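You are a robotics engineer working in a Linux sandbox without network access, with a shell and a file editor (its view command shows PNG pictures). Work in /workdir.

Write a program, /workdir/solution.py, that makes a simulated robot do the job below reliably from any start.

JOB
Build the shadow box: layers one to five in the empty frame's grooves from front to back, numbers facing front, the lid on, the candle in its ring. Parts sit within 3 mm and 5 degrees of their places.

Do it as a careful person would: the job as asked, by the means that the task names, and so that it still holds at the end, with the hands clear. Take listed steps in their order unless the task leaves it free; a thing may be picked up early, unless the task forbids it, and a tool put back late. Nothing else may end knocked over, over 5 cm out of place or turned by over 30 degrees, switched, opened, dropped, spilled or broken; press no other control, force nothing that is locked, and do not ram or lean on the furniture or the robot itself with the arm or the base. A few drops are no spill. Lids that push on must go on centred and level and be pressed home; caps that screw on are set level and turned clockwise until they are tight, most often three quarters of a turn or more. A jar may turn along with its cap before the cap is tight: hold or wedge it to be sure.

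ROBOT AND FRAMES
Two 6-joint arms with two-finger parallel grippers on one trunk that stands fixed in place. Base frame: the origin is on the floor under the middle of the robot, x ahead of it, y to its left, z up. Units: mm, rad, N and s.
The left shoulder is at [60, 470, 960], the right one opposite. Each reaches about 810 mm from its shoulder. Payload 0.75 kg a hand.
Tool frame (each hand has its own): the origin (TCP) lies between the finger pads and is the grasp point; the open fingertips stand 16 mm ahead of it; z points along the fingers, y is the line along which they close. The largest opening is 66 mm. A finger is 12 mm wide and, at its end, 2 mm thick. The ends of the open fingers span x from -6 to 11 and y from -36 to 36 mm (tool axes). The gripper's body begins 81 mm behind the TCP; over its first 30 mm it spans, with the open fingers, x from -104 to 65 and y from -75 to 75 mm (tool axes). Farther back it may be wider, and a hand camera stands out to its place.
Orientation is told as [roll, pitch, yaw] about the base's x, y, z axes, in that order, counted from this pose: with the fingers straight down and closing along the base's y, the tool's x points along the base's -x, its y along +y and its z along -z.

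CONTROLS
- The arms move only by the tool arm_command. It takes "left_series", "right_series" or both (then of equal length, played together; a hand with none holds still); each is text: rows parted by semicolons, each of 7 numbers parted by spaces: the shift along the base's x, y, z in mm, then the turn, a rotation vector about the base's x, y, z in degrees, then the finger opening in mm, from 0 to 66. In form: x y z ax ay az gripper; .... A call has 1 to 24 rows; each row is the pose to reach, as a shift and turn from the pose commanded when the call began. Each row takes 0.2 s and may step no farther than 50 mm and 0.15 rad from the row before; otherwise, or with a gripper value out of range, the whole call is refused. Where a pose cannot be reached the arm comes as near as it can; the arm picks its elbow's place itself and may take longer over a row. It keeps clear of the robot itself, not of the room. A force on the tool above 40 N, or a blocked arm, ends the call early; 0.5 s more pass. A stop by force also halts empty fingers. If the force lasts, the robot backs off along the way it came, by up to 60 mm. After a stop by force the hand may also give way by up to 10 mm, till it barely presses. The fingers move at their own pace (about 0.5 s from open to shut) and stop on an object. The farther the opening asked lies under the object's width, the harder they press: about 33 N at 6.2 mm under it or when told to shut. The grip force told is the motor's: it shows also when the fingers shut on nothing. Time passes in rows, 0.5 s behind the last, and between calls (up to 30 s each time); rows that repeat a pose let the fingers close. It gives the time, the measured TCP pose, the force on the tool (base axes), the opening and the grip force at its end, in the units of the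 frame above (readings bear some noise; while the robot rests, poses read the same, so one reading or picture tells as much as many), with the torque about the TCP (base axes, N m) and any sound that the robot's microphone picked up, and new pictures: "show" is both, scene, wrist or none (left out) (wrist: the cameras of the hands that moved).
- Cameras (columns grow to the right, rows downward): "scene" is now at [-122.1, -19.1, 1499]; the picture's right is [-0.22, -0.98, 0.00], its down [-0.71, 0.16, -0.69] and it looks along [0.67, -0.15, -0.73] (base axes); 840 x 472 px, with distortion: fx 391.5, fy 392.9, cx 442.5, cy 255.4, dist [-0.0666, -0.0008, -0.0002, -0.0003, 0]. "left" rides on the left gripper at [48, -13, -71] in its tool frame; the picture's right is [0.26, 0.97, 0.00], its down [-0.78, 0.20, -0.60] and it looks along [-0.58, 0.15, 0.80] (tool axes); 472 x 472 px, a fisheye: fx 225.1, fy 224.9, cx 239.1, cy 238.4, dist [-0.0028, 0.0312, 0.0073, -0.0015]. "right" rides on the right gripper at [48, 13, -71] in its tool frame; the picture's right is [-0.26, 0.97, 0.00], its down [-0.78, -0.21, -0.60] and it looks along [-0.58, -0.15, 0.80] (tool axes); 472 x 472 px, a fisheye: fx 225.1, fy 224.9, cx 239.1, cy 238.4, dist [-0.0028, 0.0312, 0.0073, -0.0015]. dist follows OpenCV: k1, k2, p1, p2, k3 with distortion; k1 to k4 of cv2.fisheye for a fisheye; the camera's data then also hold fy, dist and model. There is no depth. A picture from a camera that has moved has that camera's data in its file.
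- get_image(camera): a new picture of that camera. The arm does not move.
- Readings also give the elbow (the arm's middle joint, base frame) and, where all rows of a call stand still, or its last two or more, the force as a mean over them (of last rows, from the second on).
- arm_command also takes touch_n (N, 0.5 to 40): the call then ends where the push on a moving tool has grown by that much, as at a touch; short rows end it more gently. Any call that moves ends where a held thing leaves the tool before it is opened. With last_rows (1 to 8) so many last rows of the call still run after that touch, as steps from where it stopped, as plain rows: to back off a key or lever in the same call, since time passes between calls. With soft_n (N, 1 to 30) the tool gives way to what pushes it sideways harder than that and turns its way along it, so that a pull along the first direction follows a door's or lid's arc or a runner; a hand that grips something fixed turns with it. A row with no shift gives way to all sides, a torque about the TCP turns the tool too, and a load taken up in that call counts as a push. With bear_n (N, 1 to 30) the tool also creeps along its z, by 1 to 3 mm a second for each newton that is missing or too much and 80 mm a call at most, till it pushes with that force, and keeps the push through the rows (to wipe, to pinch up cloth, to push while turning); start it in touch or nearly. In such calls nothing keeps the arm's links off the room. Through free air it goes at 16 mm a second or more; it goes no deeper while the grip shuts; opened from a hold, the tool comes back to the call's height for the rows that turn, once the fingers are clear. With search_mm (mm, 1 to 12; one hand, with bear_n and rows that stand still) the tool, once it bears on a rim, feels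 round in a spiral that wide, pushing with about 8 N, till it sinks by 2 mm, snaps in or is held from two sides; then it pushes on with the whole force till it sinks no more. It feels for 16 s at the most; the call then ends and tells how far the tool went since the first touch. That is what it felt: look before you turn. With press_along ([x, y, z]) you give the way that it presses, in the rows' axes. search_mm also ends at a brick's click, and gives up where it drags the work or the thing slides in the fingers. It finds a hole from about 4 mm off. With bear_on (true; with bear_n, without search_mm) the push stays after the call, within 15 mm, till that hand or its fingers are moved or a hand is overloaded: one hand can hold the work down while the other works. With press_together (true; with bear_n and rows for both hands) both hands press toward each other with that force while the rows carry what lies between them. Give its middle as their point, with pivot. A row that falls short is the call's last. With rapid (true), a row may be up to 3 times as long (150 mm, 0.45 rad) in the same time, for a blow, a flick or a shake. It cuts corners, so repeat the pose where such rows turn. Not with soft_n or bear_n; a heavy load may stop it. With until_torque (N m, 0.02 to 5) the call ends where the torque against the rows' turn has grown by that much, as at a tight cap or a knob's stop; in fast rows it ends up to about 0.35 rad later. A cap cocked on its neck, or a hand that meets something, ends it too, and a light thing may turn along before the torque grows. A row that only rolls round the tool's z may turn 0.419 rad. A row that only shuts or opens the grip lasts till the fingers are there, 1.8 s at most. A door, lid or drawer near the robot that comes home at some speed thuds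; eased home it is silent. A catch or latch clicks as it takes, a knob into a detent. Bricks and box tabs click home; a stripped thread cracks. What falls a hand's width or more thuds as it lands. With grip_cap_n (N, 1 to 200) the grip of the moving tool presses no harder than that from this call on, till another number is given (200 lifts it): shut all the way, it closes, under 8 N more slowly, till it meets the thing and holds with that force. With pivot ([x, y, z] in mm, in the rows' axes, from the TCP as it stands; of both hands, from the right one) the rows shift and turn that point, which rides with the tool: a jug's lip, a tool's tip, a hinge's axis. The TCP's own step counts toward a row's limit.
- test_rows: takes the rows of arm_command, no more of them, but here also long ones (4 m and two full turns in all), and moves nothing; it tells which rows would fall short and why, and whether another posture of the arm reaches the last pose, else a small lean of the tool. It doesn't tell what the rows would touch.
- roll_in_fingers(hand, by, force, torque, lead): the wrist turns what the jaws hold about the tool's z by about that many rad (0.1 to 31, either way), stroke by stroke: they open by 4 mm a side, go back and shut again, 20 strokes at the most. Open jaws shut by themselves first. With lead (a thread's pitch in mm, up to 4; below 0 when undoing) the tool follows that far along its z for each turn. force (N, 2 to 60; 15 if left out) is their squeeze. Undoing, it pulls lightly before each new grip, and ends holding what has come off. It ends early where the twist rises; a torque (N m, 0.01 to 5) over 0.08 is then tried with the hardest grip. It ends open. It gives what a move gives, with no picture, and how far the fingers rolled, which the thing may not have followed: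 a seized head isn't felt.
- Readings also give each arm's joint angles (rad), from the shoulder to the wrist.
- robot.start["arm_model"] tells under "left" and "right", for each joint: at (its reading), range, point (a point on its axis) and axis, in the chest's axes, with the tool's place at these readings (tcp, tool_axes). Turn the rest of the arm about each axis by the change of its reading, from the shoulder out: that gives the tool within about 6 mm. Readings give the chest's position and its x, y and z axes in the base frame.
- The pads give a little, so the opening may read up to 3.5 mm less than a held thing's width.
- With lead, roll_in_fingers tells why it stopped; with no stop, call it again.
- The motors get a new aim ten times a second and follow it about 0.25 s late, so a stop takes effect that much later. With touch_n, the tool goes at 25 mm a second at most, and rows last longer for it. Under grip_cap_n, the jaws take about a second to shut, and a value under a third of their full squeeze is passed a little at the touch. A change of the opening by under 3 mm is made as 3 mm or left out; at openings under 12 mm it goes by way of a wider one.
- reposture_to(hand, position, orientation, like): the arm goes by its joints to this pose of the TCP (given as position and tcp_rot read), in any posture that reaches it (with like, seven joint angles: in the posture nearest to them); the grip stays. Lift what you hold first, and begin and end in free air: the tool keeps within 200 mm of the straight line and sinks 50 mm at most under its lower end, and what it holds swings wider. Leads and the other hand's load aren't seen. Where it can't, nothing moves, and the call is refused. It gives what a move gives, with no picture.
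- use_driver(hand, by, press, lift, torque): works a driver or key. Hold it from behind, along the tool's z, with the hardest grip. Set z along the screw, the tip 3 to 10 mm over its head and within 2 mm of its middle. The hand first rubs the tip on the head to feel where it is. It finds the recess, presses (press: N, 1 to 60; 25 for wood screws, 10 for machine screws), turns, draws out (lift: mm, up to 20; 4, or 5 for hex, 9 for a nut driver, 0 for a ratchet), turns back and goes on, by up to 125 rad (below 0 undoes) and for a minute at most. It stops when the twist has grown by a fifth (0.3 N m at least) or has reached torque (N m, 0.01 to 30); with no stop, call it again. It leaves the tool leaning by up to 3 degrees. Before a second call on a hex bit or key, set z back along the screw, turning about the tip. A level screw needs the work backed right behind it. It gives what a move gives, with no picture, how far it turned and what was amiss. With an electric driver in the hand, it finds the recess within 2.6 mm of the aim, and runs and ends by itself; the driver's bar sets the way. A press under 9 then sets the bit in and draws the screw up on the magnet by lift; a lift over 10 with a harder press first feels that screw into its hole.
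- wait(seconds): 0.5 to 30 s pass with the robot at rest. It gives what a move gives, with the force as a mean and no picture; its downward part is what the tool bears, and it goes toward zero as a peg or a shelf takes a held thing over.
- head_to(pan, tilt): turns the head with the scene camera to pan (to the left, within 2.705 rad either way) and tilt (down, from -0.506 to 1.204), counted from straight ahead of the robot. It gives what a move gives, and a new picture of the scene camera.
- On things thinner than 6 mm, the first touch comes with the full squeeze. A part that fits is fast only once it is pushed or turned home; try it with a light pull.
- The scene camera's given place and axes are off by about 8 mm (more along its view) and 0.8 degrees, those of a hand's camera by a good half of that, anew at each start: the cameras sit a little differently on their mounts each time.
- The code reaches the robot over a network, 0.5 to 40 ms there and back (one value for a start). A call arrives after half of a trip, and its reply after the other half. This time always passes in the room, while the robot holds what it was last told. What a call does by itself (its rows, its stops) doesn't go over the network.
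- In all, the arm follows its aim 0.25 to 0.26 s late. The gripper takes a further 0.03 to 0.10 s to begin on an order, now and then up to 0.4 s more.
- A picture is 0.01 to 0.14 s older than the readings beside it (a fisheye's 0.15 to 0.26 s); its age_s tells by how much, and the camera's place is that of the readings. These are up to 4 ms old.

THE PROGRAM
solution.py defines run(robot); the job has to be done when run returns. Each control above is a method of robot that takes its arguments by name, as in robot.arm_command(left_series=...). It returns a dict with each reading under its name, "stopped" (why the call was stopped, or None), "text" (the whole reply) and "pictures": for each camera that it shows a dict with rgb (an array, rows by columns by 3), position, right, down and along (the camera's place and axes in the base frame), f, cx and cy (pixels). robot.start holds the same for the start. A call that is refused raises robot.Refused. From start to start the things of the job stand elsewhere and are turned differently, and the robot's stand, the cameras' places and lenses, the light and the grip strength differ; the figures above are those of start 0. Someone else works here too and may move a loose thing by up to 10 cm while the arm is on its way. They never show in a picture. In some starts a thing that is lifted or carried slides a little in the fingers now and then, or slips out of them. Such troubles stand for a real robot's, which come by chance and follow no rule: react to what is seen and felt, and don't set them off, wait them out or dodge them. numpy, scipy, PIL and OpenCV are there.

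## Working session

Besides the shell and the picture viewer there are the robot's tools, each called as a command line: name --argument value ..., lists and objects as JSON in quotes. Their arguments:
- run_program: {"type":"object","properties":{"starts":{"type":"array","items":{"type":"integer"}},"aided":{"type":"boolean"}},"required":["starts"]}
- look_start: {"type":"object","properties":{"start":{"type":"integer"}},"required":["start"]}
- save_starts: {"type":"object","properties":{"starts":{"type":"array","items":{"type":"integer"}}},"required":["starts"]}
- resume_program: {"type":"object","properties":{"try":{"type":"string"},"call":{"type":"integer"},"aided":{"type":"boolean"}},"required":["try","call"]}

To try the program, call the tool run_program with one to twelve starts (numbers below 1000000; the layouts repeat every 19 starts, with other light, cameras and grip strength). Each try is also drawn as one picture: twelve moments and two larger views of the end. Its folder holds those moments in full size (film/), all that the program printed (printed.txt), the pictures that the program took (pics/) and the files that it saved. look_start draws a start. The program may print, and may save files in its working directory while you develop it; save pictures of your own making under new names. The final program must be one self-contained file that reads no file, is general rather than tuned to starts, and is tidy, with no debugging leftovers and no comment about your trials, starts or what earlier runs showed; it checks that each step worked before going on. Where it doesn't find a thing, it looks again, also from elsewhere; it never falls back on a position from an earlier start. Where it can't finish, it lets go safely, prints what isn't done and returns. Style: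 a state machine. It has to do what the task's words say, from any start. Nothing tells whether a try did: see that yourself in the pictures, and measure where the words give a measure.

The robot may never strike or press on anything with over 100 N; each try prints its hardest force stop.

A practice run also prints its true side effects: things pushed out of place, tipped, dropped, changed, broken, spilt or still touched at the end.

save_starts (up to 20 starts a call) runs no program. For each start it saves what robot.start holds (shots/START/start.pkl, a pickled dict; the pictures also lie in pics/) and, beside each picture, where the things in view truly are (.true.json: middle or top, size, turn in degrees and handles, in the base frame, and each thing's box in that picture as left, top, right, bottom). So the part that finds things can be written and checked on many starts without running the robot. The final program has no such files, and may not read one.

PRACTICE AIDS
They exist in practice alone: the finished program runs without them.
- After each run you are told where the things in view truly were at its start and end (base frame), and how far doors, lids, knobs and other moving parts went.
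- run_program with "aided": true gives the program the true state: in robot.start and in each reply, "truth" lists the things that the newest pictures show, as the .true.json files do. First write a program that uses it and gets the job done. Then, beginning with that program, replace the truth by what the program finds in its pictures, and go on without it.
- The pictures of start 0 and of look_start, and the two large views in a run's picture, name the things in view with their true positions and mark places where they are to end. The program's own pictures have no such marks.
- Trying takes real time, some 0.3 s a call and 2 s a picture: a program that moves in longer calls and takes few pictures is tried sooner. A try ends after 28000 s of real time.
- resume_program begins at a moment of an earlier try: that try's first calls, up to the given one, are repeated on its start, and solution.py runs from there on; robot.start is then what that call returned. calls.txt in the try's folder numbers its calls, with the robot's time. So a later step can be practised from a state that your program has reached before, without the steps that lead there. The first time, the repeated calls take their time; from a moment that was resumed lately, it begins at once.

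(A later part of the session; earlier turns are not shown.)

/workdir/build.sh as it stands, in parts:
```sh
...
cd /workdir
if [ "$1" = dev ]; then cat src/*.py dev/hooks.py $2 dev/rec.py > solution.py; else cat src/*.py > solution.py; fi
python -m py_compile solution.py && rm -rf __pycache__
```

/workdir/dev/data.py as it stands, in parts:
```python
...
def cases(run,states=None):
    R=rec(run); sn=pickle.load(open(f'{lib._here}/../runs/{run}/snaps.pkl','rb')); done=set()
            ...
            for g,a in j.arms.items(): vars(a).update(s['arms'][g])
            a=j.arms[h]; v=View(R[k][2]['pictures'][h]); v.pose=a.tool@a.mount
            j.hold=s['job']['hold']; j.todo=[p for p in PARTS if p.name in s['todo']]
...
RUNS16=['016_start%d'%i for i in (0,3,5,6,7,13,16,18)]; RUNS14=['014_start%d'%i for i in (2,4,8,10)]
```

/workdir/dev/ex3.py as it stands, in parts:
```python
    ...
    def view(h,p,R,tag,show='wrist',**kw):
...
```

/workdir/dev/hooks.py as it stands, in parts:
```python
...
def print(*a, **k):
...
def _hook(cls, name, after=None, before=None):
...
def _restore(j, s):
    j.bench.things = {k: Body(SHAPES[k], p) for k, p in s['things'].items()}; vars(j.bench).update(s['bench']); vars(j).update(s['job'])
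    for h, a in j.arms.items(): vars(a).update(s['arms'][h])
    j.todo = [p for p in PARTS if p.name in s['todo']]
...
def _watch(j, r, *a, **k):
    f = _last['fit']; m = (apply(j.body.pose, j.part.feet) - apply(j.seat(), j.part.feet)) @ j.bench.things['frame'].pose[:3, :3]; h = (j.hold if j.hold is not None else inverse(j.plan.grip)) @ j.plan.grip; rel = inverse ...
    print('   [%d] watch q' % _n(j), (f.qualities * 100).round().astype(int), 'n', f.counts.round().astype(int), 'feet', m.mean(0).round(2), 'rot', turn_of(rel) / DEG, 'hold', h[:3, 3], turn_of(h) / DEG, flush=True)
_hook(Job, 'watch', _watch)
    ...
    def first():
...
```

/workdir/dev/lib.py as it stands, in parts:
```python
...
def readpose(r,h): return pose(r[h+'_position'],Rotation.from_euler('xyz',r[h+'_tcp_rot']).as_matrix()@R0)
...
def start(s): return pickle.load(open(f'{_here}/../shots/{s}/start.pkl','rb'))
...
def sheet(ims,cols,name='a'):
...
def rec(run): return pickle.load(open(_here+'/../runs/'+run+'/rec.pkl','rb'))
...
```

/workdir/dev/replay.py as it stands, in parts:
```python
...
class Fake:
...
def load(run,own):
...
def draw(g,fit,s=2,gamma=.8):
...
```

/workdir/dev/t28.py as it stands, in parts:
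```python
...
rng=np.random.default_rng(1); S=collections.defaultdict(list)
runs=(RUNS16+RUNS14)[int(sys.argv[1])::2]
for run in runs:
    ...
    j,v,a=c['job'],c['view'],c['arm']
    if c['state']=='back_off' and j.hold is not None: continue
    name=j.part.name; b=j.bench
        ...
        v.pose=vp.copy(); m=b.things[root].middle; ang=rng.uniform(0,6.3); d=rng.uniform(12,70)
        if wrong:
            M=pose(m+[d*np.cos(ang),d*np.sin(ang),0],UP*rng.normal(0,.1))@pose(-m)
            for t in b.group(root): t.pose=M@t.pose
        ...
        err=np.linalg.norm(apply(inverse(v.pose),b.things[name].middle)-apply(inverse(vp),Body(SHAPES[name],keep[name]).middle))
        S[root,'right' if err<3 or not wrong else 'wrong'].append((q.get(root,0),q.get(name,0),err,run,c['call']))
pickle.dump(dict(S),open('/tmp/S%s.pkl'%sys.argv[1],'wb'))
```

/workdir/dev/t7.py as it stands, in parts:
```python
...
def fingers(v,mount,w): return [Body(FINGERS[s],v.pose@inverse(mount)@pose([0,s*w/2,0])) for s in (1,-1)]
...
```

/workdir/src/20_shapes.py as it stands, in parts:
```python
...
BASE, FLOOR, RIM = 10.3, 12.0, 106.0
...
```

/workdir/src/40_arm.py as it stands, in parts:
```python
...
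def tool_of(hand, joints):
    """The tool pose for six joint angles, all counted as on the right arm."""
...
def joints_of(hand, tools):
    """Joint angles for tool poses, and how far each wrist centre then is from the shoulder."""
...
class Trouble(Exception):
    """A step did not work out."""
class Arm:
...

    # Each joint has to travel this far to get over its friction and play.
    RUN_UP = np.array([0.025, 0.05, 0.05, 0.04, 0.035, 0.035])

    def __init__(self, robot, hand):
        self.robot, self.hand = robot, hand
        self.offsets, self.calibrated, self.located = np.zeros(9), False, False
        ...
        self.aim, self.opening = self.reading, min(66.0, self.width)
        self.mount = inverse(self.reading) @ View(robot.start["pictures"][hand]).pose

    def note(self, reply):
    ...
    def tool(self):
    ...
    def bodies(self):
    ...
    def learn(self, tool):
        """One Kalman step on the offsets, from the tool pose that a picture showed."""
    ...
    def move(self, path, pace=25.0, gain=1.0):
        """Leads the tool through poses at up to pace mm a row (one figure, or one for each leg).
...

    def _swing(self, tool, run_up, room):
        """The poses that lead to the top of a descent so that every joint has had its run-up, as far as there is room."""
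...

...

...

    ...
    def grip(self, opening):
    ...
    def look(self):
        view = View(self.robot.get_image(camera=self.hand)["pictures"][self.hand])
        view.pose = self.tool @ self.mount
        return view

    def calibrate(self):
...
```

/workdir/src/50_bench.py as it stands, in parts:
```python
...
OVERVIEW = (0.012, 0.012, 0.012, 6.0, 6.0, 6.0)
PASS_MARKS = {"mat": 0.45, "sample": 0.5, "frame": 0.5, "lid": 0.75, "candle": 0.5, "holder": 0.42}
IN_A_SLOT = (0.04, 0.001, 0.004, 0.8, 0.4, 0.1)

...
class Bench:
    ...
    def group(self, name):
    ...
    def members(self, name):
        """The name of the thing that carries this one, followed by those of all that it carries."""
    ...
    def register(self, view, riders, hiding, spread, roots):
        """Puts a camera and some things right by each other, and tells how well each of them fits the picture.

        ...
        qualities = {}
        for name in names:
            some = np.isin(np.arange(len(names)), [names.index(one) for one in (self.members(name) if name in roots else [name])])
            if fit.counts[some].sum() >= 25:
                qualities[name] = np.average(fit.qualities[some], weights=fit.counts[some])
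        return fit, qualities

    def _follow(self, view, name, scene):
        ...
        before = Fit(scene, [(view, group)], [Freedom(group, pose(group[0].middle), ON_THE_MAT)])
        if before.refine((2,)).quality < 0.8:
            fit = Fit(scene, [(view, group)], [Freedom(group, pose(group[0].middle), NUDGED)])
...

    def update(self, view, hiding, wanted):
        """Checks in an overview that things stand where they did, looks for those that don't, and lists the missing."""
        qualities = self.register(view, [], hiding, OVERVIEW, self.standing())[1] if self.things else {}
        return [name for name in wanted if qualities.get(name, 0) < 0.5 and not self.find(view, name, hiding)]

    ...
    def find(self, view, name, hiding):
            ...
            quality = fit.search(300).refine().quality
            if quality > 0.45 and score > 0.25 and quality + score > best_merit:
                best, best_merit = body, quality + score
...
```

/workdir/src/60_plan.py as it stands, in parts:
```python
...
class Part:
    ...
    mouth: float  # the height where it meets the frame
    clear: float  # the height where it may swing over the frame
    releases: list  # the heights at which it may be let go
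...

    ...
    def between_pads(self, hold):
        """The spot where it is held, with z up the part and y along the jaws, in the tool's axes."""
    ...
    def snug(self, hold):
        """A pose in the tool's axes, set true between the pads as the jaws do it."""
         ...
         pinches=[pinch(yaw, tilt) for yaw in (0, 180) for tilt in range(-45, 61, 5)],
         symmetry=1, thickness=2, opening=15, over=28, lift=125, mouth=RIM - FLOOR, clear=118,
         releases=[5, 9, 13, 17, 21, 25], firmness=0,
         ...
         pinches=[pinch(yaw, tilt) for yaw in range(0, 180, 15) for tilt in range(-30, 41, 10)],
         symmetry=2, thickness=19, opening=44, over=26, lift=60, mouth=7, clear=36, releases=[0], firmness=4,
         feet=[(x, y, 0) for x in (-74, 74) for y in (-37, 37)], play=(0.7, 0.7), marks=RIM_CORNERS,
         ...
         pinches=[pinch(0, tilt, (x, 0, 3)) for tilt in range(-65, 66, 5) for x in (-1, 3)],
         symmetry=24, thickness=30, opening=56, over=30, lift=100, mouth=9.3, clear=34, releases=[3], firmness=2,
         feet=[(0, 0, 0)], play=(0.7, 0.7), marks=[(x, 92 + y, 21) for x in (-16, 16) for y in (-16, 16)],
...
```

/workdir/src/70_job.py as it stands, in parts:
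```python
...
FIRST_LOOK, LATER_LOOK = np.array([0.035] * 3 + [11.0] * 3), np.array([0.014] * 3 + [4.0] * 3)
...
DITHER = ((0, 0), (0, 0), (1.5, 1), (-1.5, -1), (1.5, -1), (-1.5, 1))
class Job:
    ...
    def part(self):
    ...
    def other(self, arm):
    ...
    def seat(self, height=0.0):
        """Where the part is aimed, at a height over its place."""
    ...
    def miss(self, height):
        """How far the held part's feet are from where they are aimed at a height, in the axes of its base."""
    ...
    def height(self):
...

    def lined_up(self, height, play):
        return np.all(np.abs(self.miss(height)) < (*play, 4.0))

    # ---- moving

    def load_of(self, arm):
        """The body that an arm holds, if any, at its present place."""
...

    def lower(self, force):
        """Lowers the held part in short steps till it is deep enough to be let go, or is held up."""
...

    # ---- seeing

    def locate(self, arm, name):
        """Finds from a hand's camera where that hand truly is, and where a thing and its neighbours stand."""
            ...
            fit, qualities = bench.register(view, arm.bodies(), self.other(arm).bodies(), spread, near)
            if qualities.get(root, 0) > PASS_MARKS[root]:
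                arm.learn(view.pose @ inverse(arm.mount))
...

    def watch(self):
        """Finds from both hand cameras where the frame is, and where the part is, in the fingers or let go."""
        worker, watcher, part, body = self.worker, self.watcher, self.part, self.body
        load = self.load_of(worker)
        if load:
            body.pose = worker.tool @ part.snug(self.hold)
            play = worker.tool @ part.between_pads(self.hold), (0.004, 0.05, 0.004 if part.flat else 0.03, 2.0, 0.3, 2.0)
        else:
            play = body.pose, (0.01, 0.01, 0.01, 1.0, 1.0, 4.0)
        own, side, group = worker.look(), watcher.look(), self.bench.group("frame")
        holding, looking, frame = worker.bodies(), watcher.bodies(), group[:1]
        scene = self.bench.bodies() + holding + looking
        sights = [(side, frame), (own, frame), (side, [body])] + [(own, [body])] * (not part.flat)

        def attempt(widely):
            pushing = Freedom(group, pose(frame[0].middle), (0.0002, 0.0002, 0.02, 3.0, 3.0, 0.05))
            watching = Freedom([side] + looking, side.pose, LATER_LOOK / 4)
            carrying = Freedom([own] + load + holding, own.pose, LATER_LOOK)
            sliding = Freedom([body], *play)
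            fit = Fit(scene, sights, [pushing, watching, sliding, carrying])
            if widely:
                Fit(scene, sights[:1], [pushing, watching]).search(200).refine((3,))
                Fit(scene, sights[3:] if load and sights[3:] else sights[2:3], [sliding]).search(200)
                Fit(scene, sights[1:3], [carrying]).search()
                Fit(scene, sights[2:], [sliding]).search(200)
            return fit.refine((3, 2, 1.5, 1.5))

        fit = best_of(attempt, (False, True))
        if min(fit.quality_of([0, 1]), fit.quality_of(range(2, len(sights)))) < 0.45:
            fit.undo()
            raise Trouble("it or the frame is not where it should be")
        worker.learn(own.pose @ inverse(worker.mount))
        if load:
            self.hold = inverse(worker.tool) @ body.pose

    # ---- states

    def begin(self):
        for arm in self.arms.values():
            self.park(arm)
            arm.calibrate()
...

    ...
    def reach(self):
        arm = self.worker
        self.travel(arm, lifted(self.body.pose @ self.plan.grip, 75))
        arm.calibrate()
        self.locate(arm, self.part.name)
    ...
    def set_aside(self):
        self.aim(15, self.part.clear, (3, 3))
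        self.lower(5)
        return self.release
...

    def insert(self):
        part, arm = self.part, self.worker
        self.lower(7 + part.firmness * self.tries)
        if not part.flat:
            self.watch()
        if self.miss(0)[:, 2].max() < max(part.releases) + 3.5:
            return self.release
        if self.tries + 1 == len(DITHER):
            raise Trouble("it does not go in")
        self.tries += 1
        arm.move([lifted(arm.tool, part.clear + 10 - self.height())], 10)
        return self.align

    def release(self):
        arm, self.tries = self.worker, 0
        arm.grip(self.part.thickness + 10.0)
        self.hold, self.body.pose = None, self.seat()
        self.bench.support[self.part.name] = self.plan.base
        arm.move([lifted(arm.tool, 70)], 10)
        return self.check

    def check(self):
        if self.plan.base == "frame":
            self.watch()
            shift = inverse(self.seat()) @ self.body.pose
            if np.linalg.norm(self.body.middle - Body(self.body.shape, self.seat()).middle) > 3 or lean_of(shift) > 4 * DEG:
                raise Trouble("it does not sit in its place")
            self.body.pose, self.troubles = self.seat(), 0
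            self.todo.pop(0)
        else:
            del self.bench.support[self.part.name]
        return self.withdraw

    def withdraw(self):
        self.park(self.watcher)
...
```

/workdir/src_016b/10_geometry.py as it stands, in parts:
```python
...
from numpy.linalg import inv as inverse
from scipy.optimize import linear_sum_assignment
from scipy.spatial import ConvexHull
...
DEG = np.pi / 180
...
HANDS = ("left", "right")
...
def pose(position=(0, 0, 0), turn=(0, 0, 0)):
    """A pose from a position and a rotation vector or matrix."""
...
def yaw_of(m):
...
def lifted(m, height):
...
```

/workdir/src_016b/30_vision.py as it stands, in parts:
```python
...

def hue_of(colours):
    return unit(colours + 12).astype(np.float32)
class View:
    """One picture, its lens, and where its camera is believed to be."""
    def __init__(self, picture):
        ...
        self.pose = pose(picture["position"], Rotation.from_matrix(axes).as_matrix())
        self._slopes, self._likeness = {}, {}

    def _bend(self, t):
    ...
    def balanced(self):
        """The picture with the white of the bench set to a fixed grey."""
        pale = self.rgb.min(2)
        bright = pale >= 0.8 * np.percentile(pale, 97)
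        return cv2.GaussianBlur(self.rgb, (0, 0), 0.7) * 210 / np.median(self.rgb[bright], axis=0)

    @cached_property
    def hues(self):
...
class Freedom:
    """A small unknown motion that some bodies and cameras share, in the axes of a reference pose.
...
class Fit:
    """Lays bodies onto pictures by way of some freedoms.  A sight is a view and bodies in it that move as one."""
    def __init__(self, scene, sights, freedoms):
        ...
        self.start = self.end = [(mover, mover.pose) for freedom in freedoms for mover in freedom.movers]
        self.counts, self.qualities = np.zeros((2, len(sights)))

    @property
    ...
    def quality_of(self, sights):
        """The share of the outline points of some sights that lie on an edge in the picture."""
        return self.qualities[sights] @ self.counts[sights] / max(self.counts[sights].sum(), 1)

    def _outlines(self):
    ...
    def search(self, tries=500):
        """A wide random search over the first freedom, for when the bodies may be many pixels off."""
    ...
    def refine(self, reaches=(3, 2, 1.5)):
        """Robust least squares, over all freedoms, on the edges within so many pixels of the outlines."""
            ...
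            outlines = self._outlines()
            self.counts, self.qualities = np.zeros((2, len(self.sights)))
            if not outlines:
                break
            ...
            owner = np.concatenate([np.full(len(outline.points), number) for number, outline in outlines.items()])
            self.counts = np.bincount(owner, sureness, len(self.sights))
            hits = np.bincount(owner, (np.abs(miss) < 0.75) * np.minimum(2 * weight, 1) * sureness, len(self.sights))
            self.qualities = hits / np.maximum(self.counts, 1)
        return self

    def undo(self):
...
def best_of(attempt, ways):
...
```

```bash
cd /workdir && python - <<'E'
def sub(f, a, b, n=1):
    s=open(f).read(); assert s.count(a)>=1, (f,a); 
    if n==1: assert s.count(a)==1, (f,a,s.count(a))
    open(f,'w').write(s.replace(a,b))
f='src/10_geometry.py'
sub(f,'from scipy.optimize','from scipy.linalg import eigvalsh\nfrom scipy.optimize')
f='src/30_vision.py'
sub(f,'''        self._slopes, self._likeness = {}, {}
''','''        pale = self.rgb.min(2)
        white = np.median(self.rgb[pale >= 0.8 * np.percentile(pale, 97)], axis=0) + 1
        self.brightness, self.tint = white.mean(), white / white.mean()
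        self._slopes, self._likeness = {}, {}
''')
sub(f,'''        pale = self.rgb.min(2)
        bright = pale >= 0.8 * np.percentile(pale, 97)
        return cv2.GaussianBlur(self.rgb, (0, 0), 0.7) * 210 / np.median(self.rgb[bright], axis=0)
''','''        return cv2.GaussianBlur(self.rgb, (0, 0), 0.7) * 210 / (self.brightness * self.tint)
''')
sub(f,'''        self.counts, self.qualities = np.zeros((2, len(sights)))
''','''        self.points, self.hits = np.zeros((2, len(sights), 2, 2))  # summed over the directions across the edges
''')
sub(f,'''        """The share of the outline points of some sights that lie on an edge in the picture."""
        return self.qualities[sights] @ self.counts[sights] / max(self.counts[sights].sum(), 1)
''','''        """The share of some sights' outline points that lie on an edge in the picture, in the worst direction."""
        mean = np.trace(self.hits[sights].sum(0)) / max(self.count_of(sights), 1)
        return eigvalsh(self.hits[sights].sum(0) + 5 * mean * np.eye(2), self.points[sights].sum(0) + 5 * np.eye(2))[0]

    def count_of(self, sights):
        return np.trace(self.points[sights].sum(0))
''')
sub(f,'''            self.counts, self.qualities = np.zeros((2, len(self.sights)))
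''','''            self.points[:] = self.hits[:] = 0
''')
sub(f,'''            self.counts = np.bincount(owner, sureness, len(self.sights))
            hits = np.bincount(owner, (np.abs(miss) < 0.75) * np.minimum(2 * weight, 1) * sureness, len(self.sights))
            self.qualities = hits / np.maximum(self.counts, 1)
''','''            normals = np.vstack([outline.normals for outline in outlines.values()])
            across = np.einsum("n,ni,nj->nij", sureness, normals, normals)
            np.add.at(self.points, owner, across)
            np.add.at(self.hits, owner, across * ((np.abs(miss) < 0.75) * np.minimum(2 * weight, 1))[:, None, None])
''')
f='src/40_arm.py'
sub(f,'''        self.mount = inverse(self.reading) @ View(robot.start["pictures"][hand]).pose
''','''        first = View(robot.start["pictures"][hand])
        self.mount, self.tints = inverse(self.reading) @ first.pose, [first.tint]
''')
sub(f,'''        view.pose = self.tool @ self.mount
        return view
''','''        self.tints.append(view.tint)
        view.pose, view.tint = self.tool @ self.mount, np.median(self.tints, axis=0)
        return view
''')
f='src/50_bench.py'
sub(f,'''            some = np.isin(np.arange(len(names)), [names.index(one) for one in (self.members(name) if name in roots else [name])])
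            if fit.counts[some].sum() >= 25:
                qualities[name] = np.average(fit.qualities[some], weights=fit.counts[some])
''','''            some = [names.index(one) for one in self.members(name)]
            if fit.count_of(some) >= 25:
                qualities[name] = fit.quality_of(some)
''')
sub(f,'''        for name in names:
            some''','''        for name in roots:
            some''')
f='dev/hooks.py'
sub(f,"(f.qualities * 100).round().astype(int), 'n', f.counts.round().astype(int)","[round(100 * f.quality_of([i])) for i in range(len(f.sights))], 'n', [round(f.count_of([i])) for i in range(len(f.sights))]")
sub(f,"for h, a in j.arms.items(): vars(a).update(s['arms'][h])","for h, a in j.arms.items(): vars(a).update(__import__('copy').deepcopy(s['arms'][h]))")
f='dev/data.py'
sub(f,"v.pose=a.tool@a.mount","v.pose=a.tool@a.mount; v.tint=a.tints[0]")
sub(f,"RUNS16=","RUNS17=['017_start%d'%i for i in (19,20,21,23,27,30,31,32)]; RUNS16=")
f='dev/t28.py'
sub(f,"runs=(RUNS16+RUNS14)","runs=(RUNS17+RUNS16[:6]+RUNS14[:2])")
sub(f,"if c['state']=='back_off' and j.hold is not None: continue","if c['state']=='back_off' and (j.hold is not None or j.bench.support.get(j.part.name)=='frame'): continue")
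sub(f,"        if wrong:\n","        if wrong==2: ang=yaw_of(b.things[root].pose)+np.pi/2*rng.integers(4)\n        if wrong:\n")
sub(f,"(0,1,1)","(0,1,2)")
sub(f,"UP*rng.normal(0,.1)","UP*rng.normal(0,.1)*(wrong==1)")
sub(f,"(q.get(root,0),q.get(name,0),err","(q.get(root,0),mean,err")
sub(f,"        err=np","        some=[i for i,(_,bs) in enumerate(fit.sights) if bs[0] in b.group(root)]; mean=np.trace(fit.hits[some].sum(0))/max(fit.count_of(some),1)\n        err=np")
E
cd dev; export OMP_NUM_THREADS=1; time (python t28.py 0 & python t28.py 1; wait) 2>&1 | tail; python t29.py | cut -c1-260
```

```text
('candle', 'right') 24 0.74/0.79(0) 0.77/0.83(0) 0.81/0.86(0) 0.91/0.93(0) 0.91/0.93(0) 0.91/0.93(0) 0.92/0.94(0) 0.92/0.94(0) 0.93/0.95(0) median 0.95 ('014_start2', 340)
('candle', 'wrong') 12 0.06/0.10(40) 0.05/0.09(45) 0.04/0.13(49) 0.04/0.07(68) 0.03/0.03(51) 0.03/0.04(46) 0.02/0.04(35) 0.01/0.03(47) 0.01/0.04(54) median 0.02 ('017_start19', 321)
('frame', 'right') 2 0.66/0.71(0) 0.67/0.71(0) median 0.67 ('017_start19', 98)
('frame', 'wrong') 1 0.14/0.16(37) median 0.14 ('017_start19', 98)
('holder', 'right') 54 0.53/0.63(0) 0.59/0.64(0) 0.60/0.67(0) 0.64/0.66(0) 0.64/0.66(0) 0.64/0.67(1) 0.65/0.77(0) 0.67/0.77(0) 0.67/0.78(0) median 0.76 ('017_start27', 149)
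('holder', 'wrong') 36 0.33/0.37(72) 0.26/0.31(49) 0.25/0.27(48) 0.20/0.26(61) 0.20/0.24(45) 0.20/0.22(47) 0.19/0.27(69) 0.17/0.19(70) 0.17/0.19(61) median 0.07 ('016_start13', 168)
('lid', 'right') 89 0.00/0.01(1) 0.51/0.63(1) 0.55/0.65(1) 0.57/0.66(1) 0.57/0.66(1) 0.57/0.66(1) 0.57/0.66(1) 0.58/0.67(1) 0.58/0.68(1) median 0.94 ('014_start2', 226)
('lid', 'wrong') 43 0.95/0.96(49) 0.66/0.74(4) 0.31/0.67(60) 0.29/0.60(65) 0.13/0.16(88) 0.11/0.43(18) 0.09/0.15(61) 0.08/0.38(19) 0.08/0.16(46) median 0.05 ('014_start2', 226)
real	2m59.299s
user	5m18.691s
sys	0m2.217s
```

```bash
cd /workdir; for s in 19 21 23 27 30 32; do echo == $s; python - <<E
import re
last=None
for l in open('runs/017_start$s/log.txt'):
    if '] lift' in l: last=None; name=l.split()[-1]
    m=re.search(r'hold \[(.*?)\] \[(.*?)\]',l)
    if m:
        v=[float(x) for x in (m[1]+' '+m[2]).split()]
        if any(v):
            if last and max(abs(a-b) for a,b in zip(v,last))>2 or not last and max(map(abs,v))>3.5: print(name,l.split()[0],last,'->',v)
            last=v
E
done; python dev/moves.py 017_start23 | head -30
```

```text
== 19
== 21
1 [28] [-0.1, -0.1, -2.5, 0.0, 0.2, -0.1] -> [-3.0, -0.0, -2.9, 0.0, 1.6, -0.1]
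2 [67] None -> [-2.3, 0.1, 2.8, 0.0, 4.3, -0.0]
== 23
5 [226] None -> [1.6, -0.1, 1.2, 0.2, -7.6, 0.0]
== 27
== 30
== 32
== 017_start23
  holder calls 15 16 [-4.  2.  0.  1.] [(15, 'lift', 1)]
  holder calls 69 70 [-5.  3.  0.  1.] [(69, 'lift', 2)]
  holder calls 117 118 [-3.  2.  0.  0.] [(117, 'lift', 3)]
  holder calls 171 172 [-4.  2.  0.  0.] [(171, 'lift', 4)]
  holder calls 216 217 [-3.  3.  0. -1.] [(216, 'lift', 5)]
```

```bash
cd /workdir/dev && cat > t32.py <<'E'
"""joint lag change over a lift"""
from data import *
out=[]
for run in RUNS17+RUNS16:
    R=rec(run); sn=pickle.load(open(f'../runs/{run}/snaps.pkl','rb'))
    cmd={h:readpose(R[0][2],h) for h in HANDS}
    for s,t in zip(sn,sn[1:]):
        if s['state']!='lift' or t['call']-s['call']!=1: continue
        h=s['plan']['hand']; a,b=s['arms'][h],t['arms'][h]
        q0,q1=joints_of(h,np.array([a['reading'],b['reading']]))[0]
        row=np.array(R[t['call']][1][h+'_series'].split(';')[-1].split(),float); T=a['reading']; T=pose(T[:3,3]+row[:3],(pose(turn=row[3:6]*DEG)@T)[:3,:3])
        qa=joints_of(h,T)[0]; rate=joints_of(h,lifted(a['reading'],10))[0]-q0
        out.append((np.r_[rate*100,qa-q0,qa-q1],(b['reading']-T)[:3,3],run,s['todo'][0]))
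X=np.array([o[0] for o in out]); print(len(X))
for j in range(6):
    for lo,hi in ((-9,-1.5),(-1.5,-.5),(-.5,-.15),(-.15,.15),(.15,.5),(.5,1.5),(1.5,9)):
        m=(X[:,j]>=lo)&(X[:,j]<hi)
        if m.sum(): print('j',j,'rate/10mm %.2f..%.2f'%(lo,hi),m.sum(),'travel %.3f'%X[m,6+j].mean(),'lag %.4f +- %.4f'%(X[m,12+j].mean(),X[m,12+j].std()))
E
OMP_NUM_THREADS=1 python t32.py
```

```text
98
j 0 rate/10mm -0.15..0.15 98 travel -0.000 lag 0.0011 +- 0.0017
j 1 rate/10mm -9.00..-1.50 64 travel -0.161 lag -0.0256 +- 0.0063
j 1 rate/10mm -1.50..-0.50 34 travel -0.091 lag -0.0336 +- 0.0078
j 2 rate/10mm -1.50..-0.50 89 travel -0.207 lag -0.0089 +- 0.0109
j 2 rate/10mm -0.50..-0.15 8 travel -0.056 lag -0.0129 +- 0.0045
j 2 rate/10mm 0.15..0.50 1 travel -0.092 lag 0.0026 +- 0.0000
j 3 rate/10mm -1.50..-0.50 19 travel -0.092 lag -0.0011 +- 0.0038
j 3 rate/10mm -0.50..-0.15 15 travel -0.027 lag -0.0013 +- 0.0028
j 3 rate/10mm -0.15..0.15 21 travel -0.002 lag 0.0003 +- 0.0031
j 3 rate/10mm 0.15..0.50 17 travel 0.013 lag 0.0018 +- 0.0033
j 3 rate/10mm 0.50..1.50 15 travel 0.088 lag 0.0008 +- 0.0036
j 3 rate/10mm 1.50..9.00 11 travel 0.189 lag 0.0001 +- 0.0030
j 4 rate/10mm 0.50..1.50 6 travel 0.202 lag 0.0012 +- 0.0052
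j 4 rate/10mm 1.50..9.00 92 travel 0.313 lag 0.0043 +- 0.0061
j 5 rate/10mm -9.00..-1.50 19 travel -0.250 lag -0.0015 +- 0.0056
j 5 rate/10mm -1.50..-0.50 15 travel -0.082 lag -0.0041 +- 0.0052
j 5 rate/10mm -0.50..-0.15 11 travel -0.021 lag -0.0000 +- 0.0052
j 5 rate/10mm -0.15..0.15 9 travel 0.006 lag 0.0020 +- 0.0046
j 5 rate/10mm 0.15..0.50 11 travel 0.042 lag 0.0047 +- 0.0035
j 5 rate/10mm 0.50..1.50 26 travel 0.111 lag 0.0018 +- 0.0062
j 5 rate/10mm 1.50..9.00 7 travel 0.239 lag -0.0044 +- 0.0074
```

```bash
cd /workdir && grep -c "eigvalsh" src/*.py | tr '\n' ' ' && python - <<'E'
def sub(f, a, b, n=1):
    s=open(f).read(); assert s.count(a)>=1, (f,a); 
    if n==1: assert s.count(a)==1, (f,a,s.count(a))
    open(f,'w').write(s.replace(a,b))
def between(f,a,b,new):
    s=open(f).read(); i=s.index(a); j=s.index(b,i) if b else len(s); open(f,'w').write(s[:i]+new+s[j:])
f='src/40_arm.py'
sub(f,'''    RUN_UP = np.array([0.025, 0.05, 0.05, 0.04, 0.035, 0.035])
''','''    RUN_UP = np.array([0.025, 0.05, 0.05, 0.04, 0.035, 0.035])
    # This much is lost to friction before the joints turn back from a descent.
    SLACK = np.array([0, -0.026, -0.008, 0, 0.003, 0])
''')
sub(f,'''    def _swing(self''','''    def rise(self, height):
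        """Goes straight up from the end of a descent, gently at first."""
        joints = joints_of(self.hand, np.array([lifted(self.tool, step) for step in (0, min(height, 20), height)]))[0]
        self.move([tool_of(self.hand, angles + self.SLACK) for angles in joints], [14, 7, 15])

    def _swing(self''')
f='src/30_vision.py'
sub(f,'''def hue_of(colours):''','''GOOD_FIT = 0.42


def hue_of(colours):''')
sub(f,'''    def count_of(self, sights):
        return np.trace(self.points[sights].sum(0))
''','''    def count_of(self, sights):
        return np.trace(self.points[sights].sum(0))

    @property
    def evidence(self):
        """How many outline points lie on an edge in the pictures."""
        return np.trace(self.hits.sum(0))
''')
f='src/50_bench.py'
sub(f,'''PASS_MARKS = {"mat": 0.45, "sample": 0.5, "frame": 0.5, "lid": 0.75, "candle": 0.5, "holder": 0.42}
''','')
sub(f,'.quality < 0.8:','.quality < 0.7:')
sub(f,'qualities.get(name, 0) < 0.5 and','qualities.get(name, 0) < GOOD_FIT and')
sub(f,'if quality > 0.45 and','if quality > GOOD_FIT and')
f='src/60_plan.py'
sub(f,'''    clear: float  #''','''    engaged: float  # the height where it is looked at again, to see that it has gone in
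    clear: float  #''')
sub(f,'mouth=RIM - FLOOR, clear=118,','mouth=RIM - FLOOR, engaged=60, clear=118,')
sub(f,'mouth=7, clear=36,','mouth=7, engaged=0, clear=36,')
sub(f,'mouth=9.3, clear=34,','mouth=9.3, engaged=3, clear=34,')
f='src/70_job.py'
between(f,'    def lower(self','    # ---- seeing','''    def lower(self, depth, force):
        """Lowers the held part in short steps till it is at a height over its seat, or is held up."""
        arm, heights = self.worker, [self.height()]
        while heights[-1] > depth + 1.5 and arm.push < force and (len(heights) < 5 or heights[-5] > heights[-1] + 3.5):
            if heights[-1] > self.part.mouth:
                arm.move([lifted(arm.tool, -9)], 4)
            else:
                arm.move([self.seat(max(heights[-1] - 9, depth - 2.5)) @ inverse(self.hold)], 5, 0.8)
            heights.append(self.height())

''')
sub(f,'''    def lined_up(self, height, play):
        return np.all(np.abs(self.miss(height)) < (*play, 4.0))
''','''    def lined_up(self, height, play):
        return np.all(np.abs(self.miss(height)) < (*play, 4.0))

    def down_to(self, height):
        return np.all(self.miss(height)[:, 2] < 3.5) and np.all(np.abs(self.miss(height)[:, :2]) < 4.5)
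''')
sub(f,'> PASS_MARKS[root]:','> GOOD_FIT:')
between(f,'    def watch(self):','    # ---- states','''    def watch(self):
        """Finds from both hand cameras where the frame is, the held part over it, and the part in the fingers."""
        worker, watcher, part, body = self.worker, self.watcher, self.part, self.body
        body.pose = worker.tool @ part.snug(self.hold)
        own, side, group = worker.look(), watcher.look(), self.bench.group("frame")
        holding, looking, frame = worker.bodies(), watcher.bodies(), group[:1]
        scene = self.bench.bodies() + holding + looking
        sights = [(side, frame), (own, frame), (side, [body])] + [(own, [body])] * (not part.flat)

        def attempt(widely):
            pushing = Freedom(group, pose(frame[0].middle), (0.0002, 0.0002, 0.02, 3.0, 3.0, 0.05))
            watching = Freedom([side] + looking, side.pose, LATER_LOOK / 4)
            carrying = Freedom([own, body] + holding, own.pose, LATER_LOOK)
            sliding = Freedom([body], worker.tool @ part.between_pads(self.hold),
                              (0.004, 0.05, 0.004 if part.flat else 0.03, 2.0, 0.3, 2.0))
            fit = Fit(scene, sights, [pushing, watching, sliding, carrying])
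            if widely:
                Fit(scene, sights[:1], [pushing, watching]).search(200).refine((3,))
                Fit(scene, sights[3:] or sights[2:], [sliding]).search(200)
                Fit(scene, sights[1:3], [carrying]).search()
                Fit(scene, sights[2:], [sliding]).search(200)
            return fit.refine((3, 2, 1.5, 1.5))

        fit = best_of(attempt, (False, True))
        if min(fit.quality_of([0, 1]), fit.quality_of(range(2, len(sights)))) < GOOD_FIT:
            fit.undo()
            raise Trouble("it or the frame is not where it should be")
        worker.learn(own.pose @ inverse(worker.mount))
        self.hold = inverse(worker.tool) @ body.pose

    def sits(self):
        """Tells from both hand cameras whether the part that has been let go is in its place."""
        sights, body = [(self.locate(arm, "frame"), [self.body]) for arm in (self.watcher, self.worker)], self.body
        scene, place = self.bench.bodies() + self.watcher.bodies() + self.worker.bodies(), body.middle
        seated = Fit(scene, sights, [Freedom([body], pose(place), (0.004, 0.004, 0.004, 0.5, 0.5, 0.5))]).refine().undo()
        astray = Fit(scene, sights, [Freedom([body], pose(place), (0.03, 0.03, 0.01, 3, 3, 10))]).search().refine()
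        if astray.evidence > 1.2 * seated.evidence + 25 and np.linalg.norm(body.middle - place) > 3:
            return False
        astray.undo()
        return self.part.flat or seated.quality > GOOD_FIT

''')
sub(f,'''        arm = self.worker
        arm.move([lifted(arm.tool, 20), lifted(arm.tool, self.part.lift)], [7, 15])
''','''        self.worker.rise(self.part.lift)
''')
sub(f,'self.lower(5)','self.lower(0, 5)')
between(f,'    def insert(self):','    def withdraw','''    def insert(self):
        part, force = self.part, 7 + self.part.firmness * self.tries
        self.lower(part.engaged, force)
        self.watch()
        if self.down_to(part.engaged):
            self.lower(self.plan.release, force)
            if self.down_to(max(part.releases)):
                return self.release
        if self.tries + 1 == len(DITHER):
            raise Trouble("it does not go in")
        self.tries += 1
        self.worker.rise(part.clear + 10 - self.height())
        return self.align

    def release(self):
        self.worker.grip(self.part.thickness + 10.0)
        self.hold, self.tries = None, 0
        self.body.pose, self.bench.support[self.part.name] = self.seat(), self.plan.base
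        self.worker.rise(60)
        return self.check

    def check(self):
        if self.plan.base != "frame":
            del self.bench.support[self.part.name]
        elif self.sits():
            self.todo, self.troubles = self.todo[1:], 0
        else:
            raise Trouble("it does not sit in its place")
        return self.withdraw

''')
f='dev/hooks.py'
s=open(f).read()
s+='''
_fits = []
_hook(Fit, 'refine', lambda s, r, *a: _fits.append(s) or _fits.__delitem__(slice(0, -2)))
_hook(Job, 'sits', lambda j, r: print('   sits', r, ' | '.join('ev %.0f q %.2f n %.0f %s' % (f.evidence, f.quality, f.count_of([0, 1]), (f.freedoms[0].taken * f.freedoms[0].spread)[3:]) for f in _fits)))
'''
open(f,'w').write(s)
E
./build.sh dev; cd dev; cat > t33.py <<'E'
"""replays single states of old runs: t33.py STATE METHOD part runs..."""
from replay import *
from data import RUNS16,RUNS17,RUNS14
import io,contextlib,re
state,method,part=sys.argv[1:4]
runs=[a for a in sys.argv[4:]] or (RUNS17+RUNS16)[int(part)::2]
g=load(None,False)
for run in runs:
    sn=pickle.load(open(f'../runs/{run}/snaps.pkl','rb')); r=Fake(run)
    for s in sn:
        if s['state']!=state or s['plan']['base']!='frame': continue
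        k=s['call']; j=g['Job'](r); g['_restore'](j,s)
        if method=='sits':
            pics={kw['camera']:rep for n,kw,rep in r._all[k+1:k+3] if n=='get_image'}
        else:
            pics={kw['camera']:rep for n,kw,rep in r._all[k-1:k+1] if n=='get_image'}
        if len(pics)<2: continue
        r.__dict__['get_image']=lambda camera:pics[camera]; r._log=r._all[:k+1]; buf=io.StringIO()
        with contextlib.redirect_stdout(buf):
            try: getattr(j,method)()
            except g['Trouble'] as e: print('   sits/watch TROUBLE',e,[round(g['_last']['fit'].quality_of([i]),2) for i in range(len(g['_last']['fit'].sights))])
        L=buf.getvalue().splitlines()
        print(run,k,j.part.name,' '.join(re.findall(r'frame (\d\.\d\d)',' '.join(L))),[l for l in L if 'sits' in l or 'watch' in l][-1][:125],flush=True)
E
export OMP_NUM_THREADS=1; (python t33.py check sits 0 > /tmp/a0 & python t33.py check sits 1 > /tmp/a1; wait) 2>&1 | tail -5; cat /tmp/a0 /tmp/a1 | wc -l; grep -hv "sits True" /tmp/a0 /tmp/a1; python - <<'E'
import re
rows=[]
for l in open('/tmp/a0').readlines()+open('/tmp/a1').readlines():
    m=re.findall(r'ev (\d+) q (\S+)',l)
    if m: rows.append((float(m[1][0])-1.2*float(m[0][0]),float(m[0][1]),min(map(float,l.split('sits')[0].split()[3:])),l.strip()))
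for key,rev,flt in ((0,True,''),(1,False,'lid|candle'),(2,False,'')):
    print(); [print(r[3]) for r in sorted([r for r in rows if re.search(flt,r[3])],key=lambda r:r[key],reverse=rev)[:4]]
E
```

```text
src/10_geometry.py:1 src/20_shapes.py:0 src/30_vision.py:1 src/40_arm.py:0 src/50_bench.py:0 src/60_plan.py:0 src/70_job.py:0 95
017_start27 96 2 0.63 0.39 0.39 0.39    sits/watch TROUBLE the frame is not where it was [np.float64(0.53), np.float64(0.77), np.float64(0.05), np.float64(0.06), 
016_start16 58 1 0.73 0.80    sits False ev 90 q 0.68 n 126 [ 0.  -0.3  0.4] | ev 144 q 0.74 n 176 [ 0.5 -1.   4.7]
016_start16 105 2 0.71 0.43    sits False ev 37 q 0.18 n 131 [0.1 0.2 0. ] | ev 94 q 0.38 n 218 [-0.5  0.   4.3]
017_start30 46 1 0.48 0.74    sits False ev 28 q 0.35 n 62 [-0.5 -1.1 -0. ] | ev 71 q 0.46 n 125 [-3.2 -2.4  7.5]

016_start16 105 2 0.71 0.43    sits False ev 37 q 0.18 n 131 [0.1 0.2 0. ] | ev 94 q 0.38 n 218 [-0.5  0.   4.3]
016_start18 58 1 0.85 0.82    sits True ev 22 q 0.83 n 26 [0.3 0.  0. ] | ev 66 q 0.86 n 70 [ 0.7 -1.   2.6]
017_start30 46 1 0.48 0.74    sits False ev 28 q 0.35 n 62 [-0.5 -1.1 -0. ] | ev 71 q 0.46 n 125 [-3.2 -2.4  7.5]
016_start16 58 1 0.73 0.80    sits False ev 90 q 0.68 n 126 [ 0.  -0.3  0.4] | ev 144 q 0.74 n 176 [ 0.5 -1.   4.7]

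017_start21 410 candle 0.74 0.69    sits True ev 63 q 0.55 n 101 [-0.6 -0.3 -0. ] | ev 67 q 0.66 n 96 [-0.7  0.2  0. ]
016_start18 434 candle 0.56 0.66    sits True ev 50 q 0.58 n 80 [-0.1 -0.3  0.4] | ev 51 q 0.59 n 85 [-0.1 -0.7  1.2]
016_start7 333 candle 0.86 0.70    sits True ev 81 q 0.62 n 121 [ 0.6 -0.3  1.3] | ev 76 q 0.48 n 123 [ 0.7 -0.4  2.3]
016_start16 321 lid 0.91 0.97    sits True ev 266 q 0.63 n 380 [ 0.3 -0.1 -0.8] | ev 267 q 0.64 n 380 [ 0.3 -0.1 -0.9]

017_start27 48 1 0.66 0.43    sits True ev 60 q 0.49 n 100 [ 0.2 -0.4 -0.8] | ev 66 q 0.53 n 113 [ 0.8 -0.6 -0.9]
016_start16 105 2 0.71 0.43    sits False ev 37 q 0.18 n 131 [0.1 0.2 0. ] | ev 94 q 0.38 n 218 [-0.5  0.   4.3]
017_start21 43 1 0.85 0.48    sits True ev 70 q 0.55 n 115 [ 0.8 -0.   0.1] | ev 76 q 0.59 n 118 [ 1.1 -0.2  0.2]
017_start30 46 1 0.48 0.74    sits False ev 28 q 0.35 n 62 [-0.5 -1.1 -0. ] | ev 71 q 0.46 n 125 [-3.2 -2.4  7.5]
```

```bash
cd /workdir/dev && export OMP_NUM_THREADS=1 && cat > t34.py <<'E'
"""draws the locate fits of check states: RUN:call ..."""
from replay import *
import io,contextlib
g=load(None,False); ims=[]
for a in sys.argv[1:]:
    run,k=a.split(':'); k=int(k); r=Fake(run); s=[s for s in pickle.load(open(f'../runs/{run}/snaps.pkl','rb')) if s['call']==k and s['state']=='check'][0]
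    j=g['Job'](r); g['_restore'](j,s); pics={kw['camera']:rep for n,kw,rep in r._all[k+1:k+3] if n=='get_image'}; r.__dict__['get_image']=lambda camera:pics[camera]
    for arm in (j.watcher,j.worker):
        v=arm.look(); fit,q=j.bench.register(v,arm.bodies(),j.other(arm).bodies(),LATER_LOOK,['mat','frame'])
        print([(round(fit.quality_of([i]),2),round(fit.count_of([i]))) for i in range(len(fit.sights))]); ims+=draw(g,fit,1.5)
sheet(ims,2)
E
python t34.py 017_start27:96 017_start30:46
```

```text
   reg mat 0.80 frame 0.64 cam [-0.7  0.1 -0.6 -0.2 -1.9 -1.2]
[(np.float64(0.8), 25), (np.float64(0.65), 197), (np.float64(0.62), 32), (np.float64(0.41), 45)]
   reg mat 0.54 frame 0.40 cam [ 0.1  0.3 -0.4 -1.   0.4  0.9]
[(np.float64(0.54), 80), (np.float64(0.78), 205), (np.float64(0.05), 109), (np.float64(0.05), 47)]
   reg mat 0.61 frame 0.48 cam [-0.3  0.7  0.3 -3.6 -1.4 -1.6]
[(np.float64(0.61), 28), (np.float64(0.47), 384), (np.float64(0.83), 34)]
   reg mat 0.63 frame 0.75 cam [ 0.2  0.1  0.2 -2.   0.3 -0.2]
[(np.float64(0.63), 80), (np.float64(0.77), 241), (np.float64(0.09), 27)]
```

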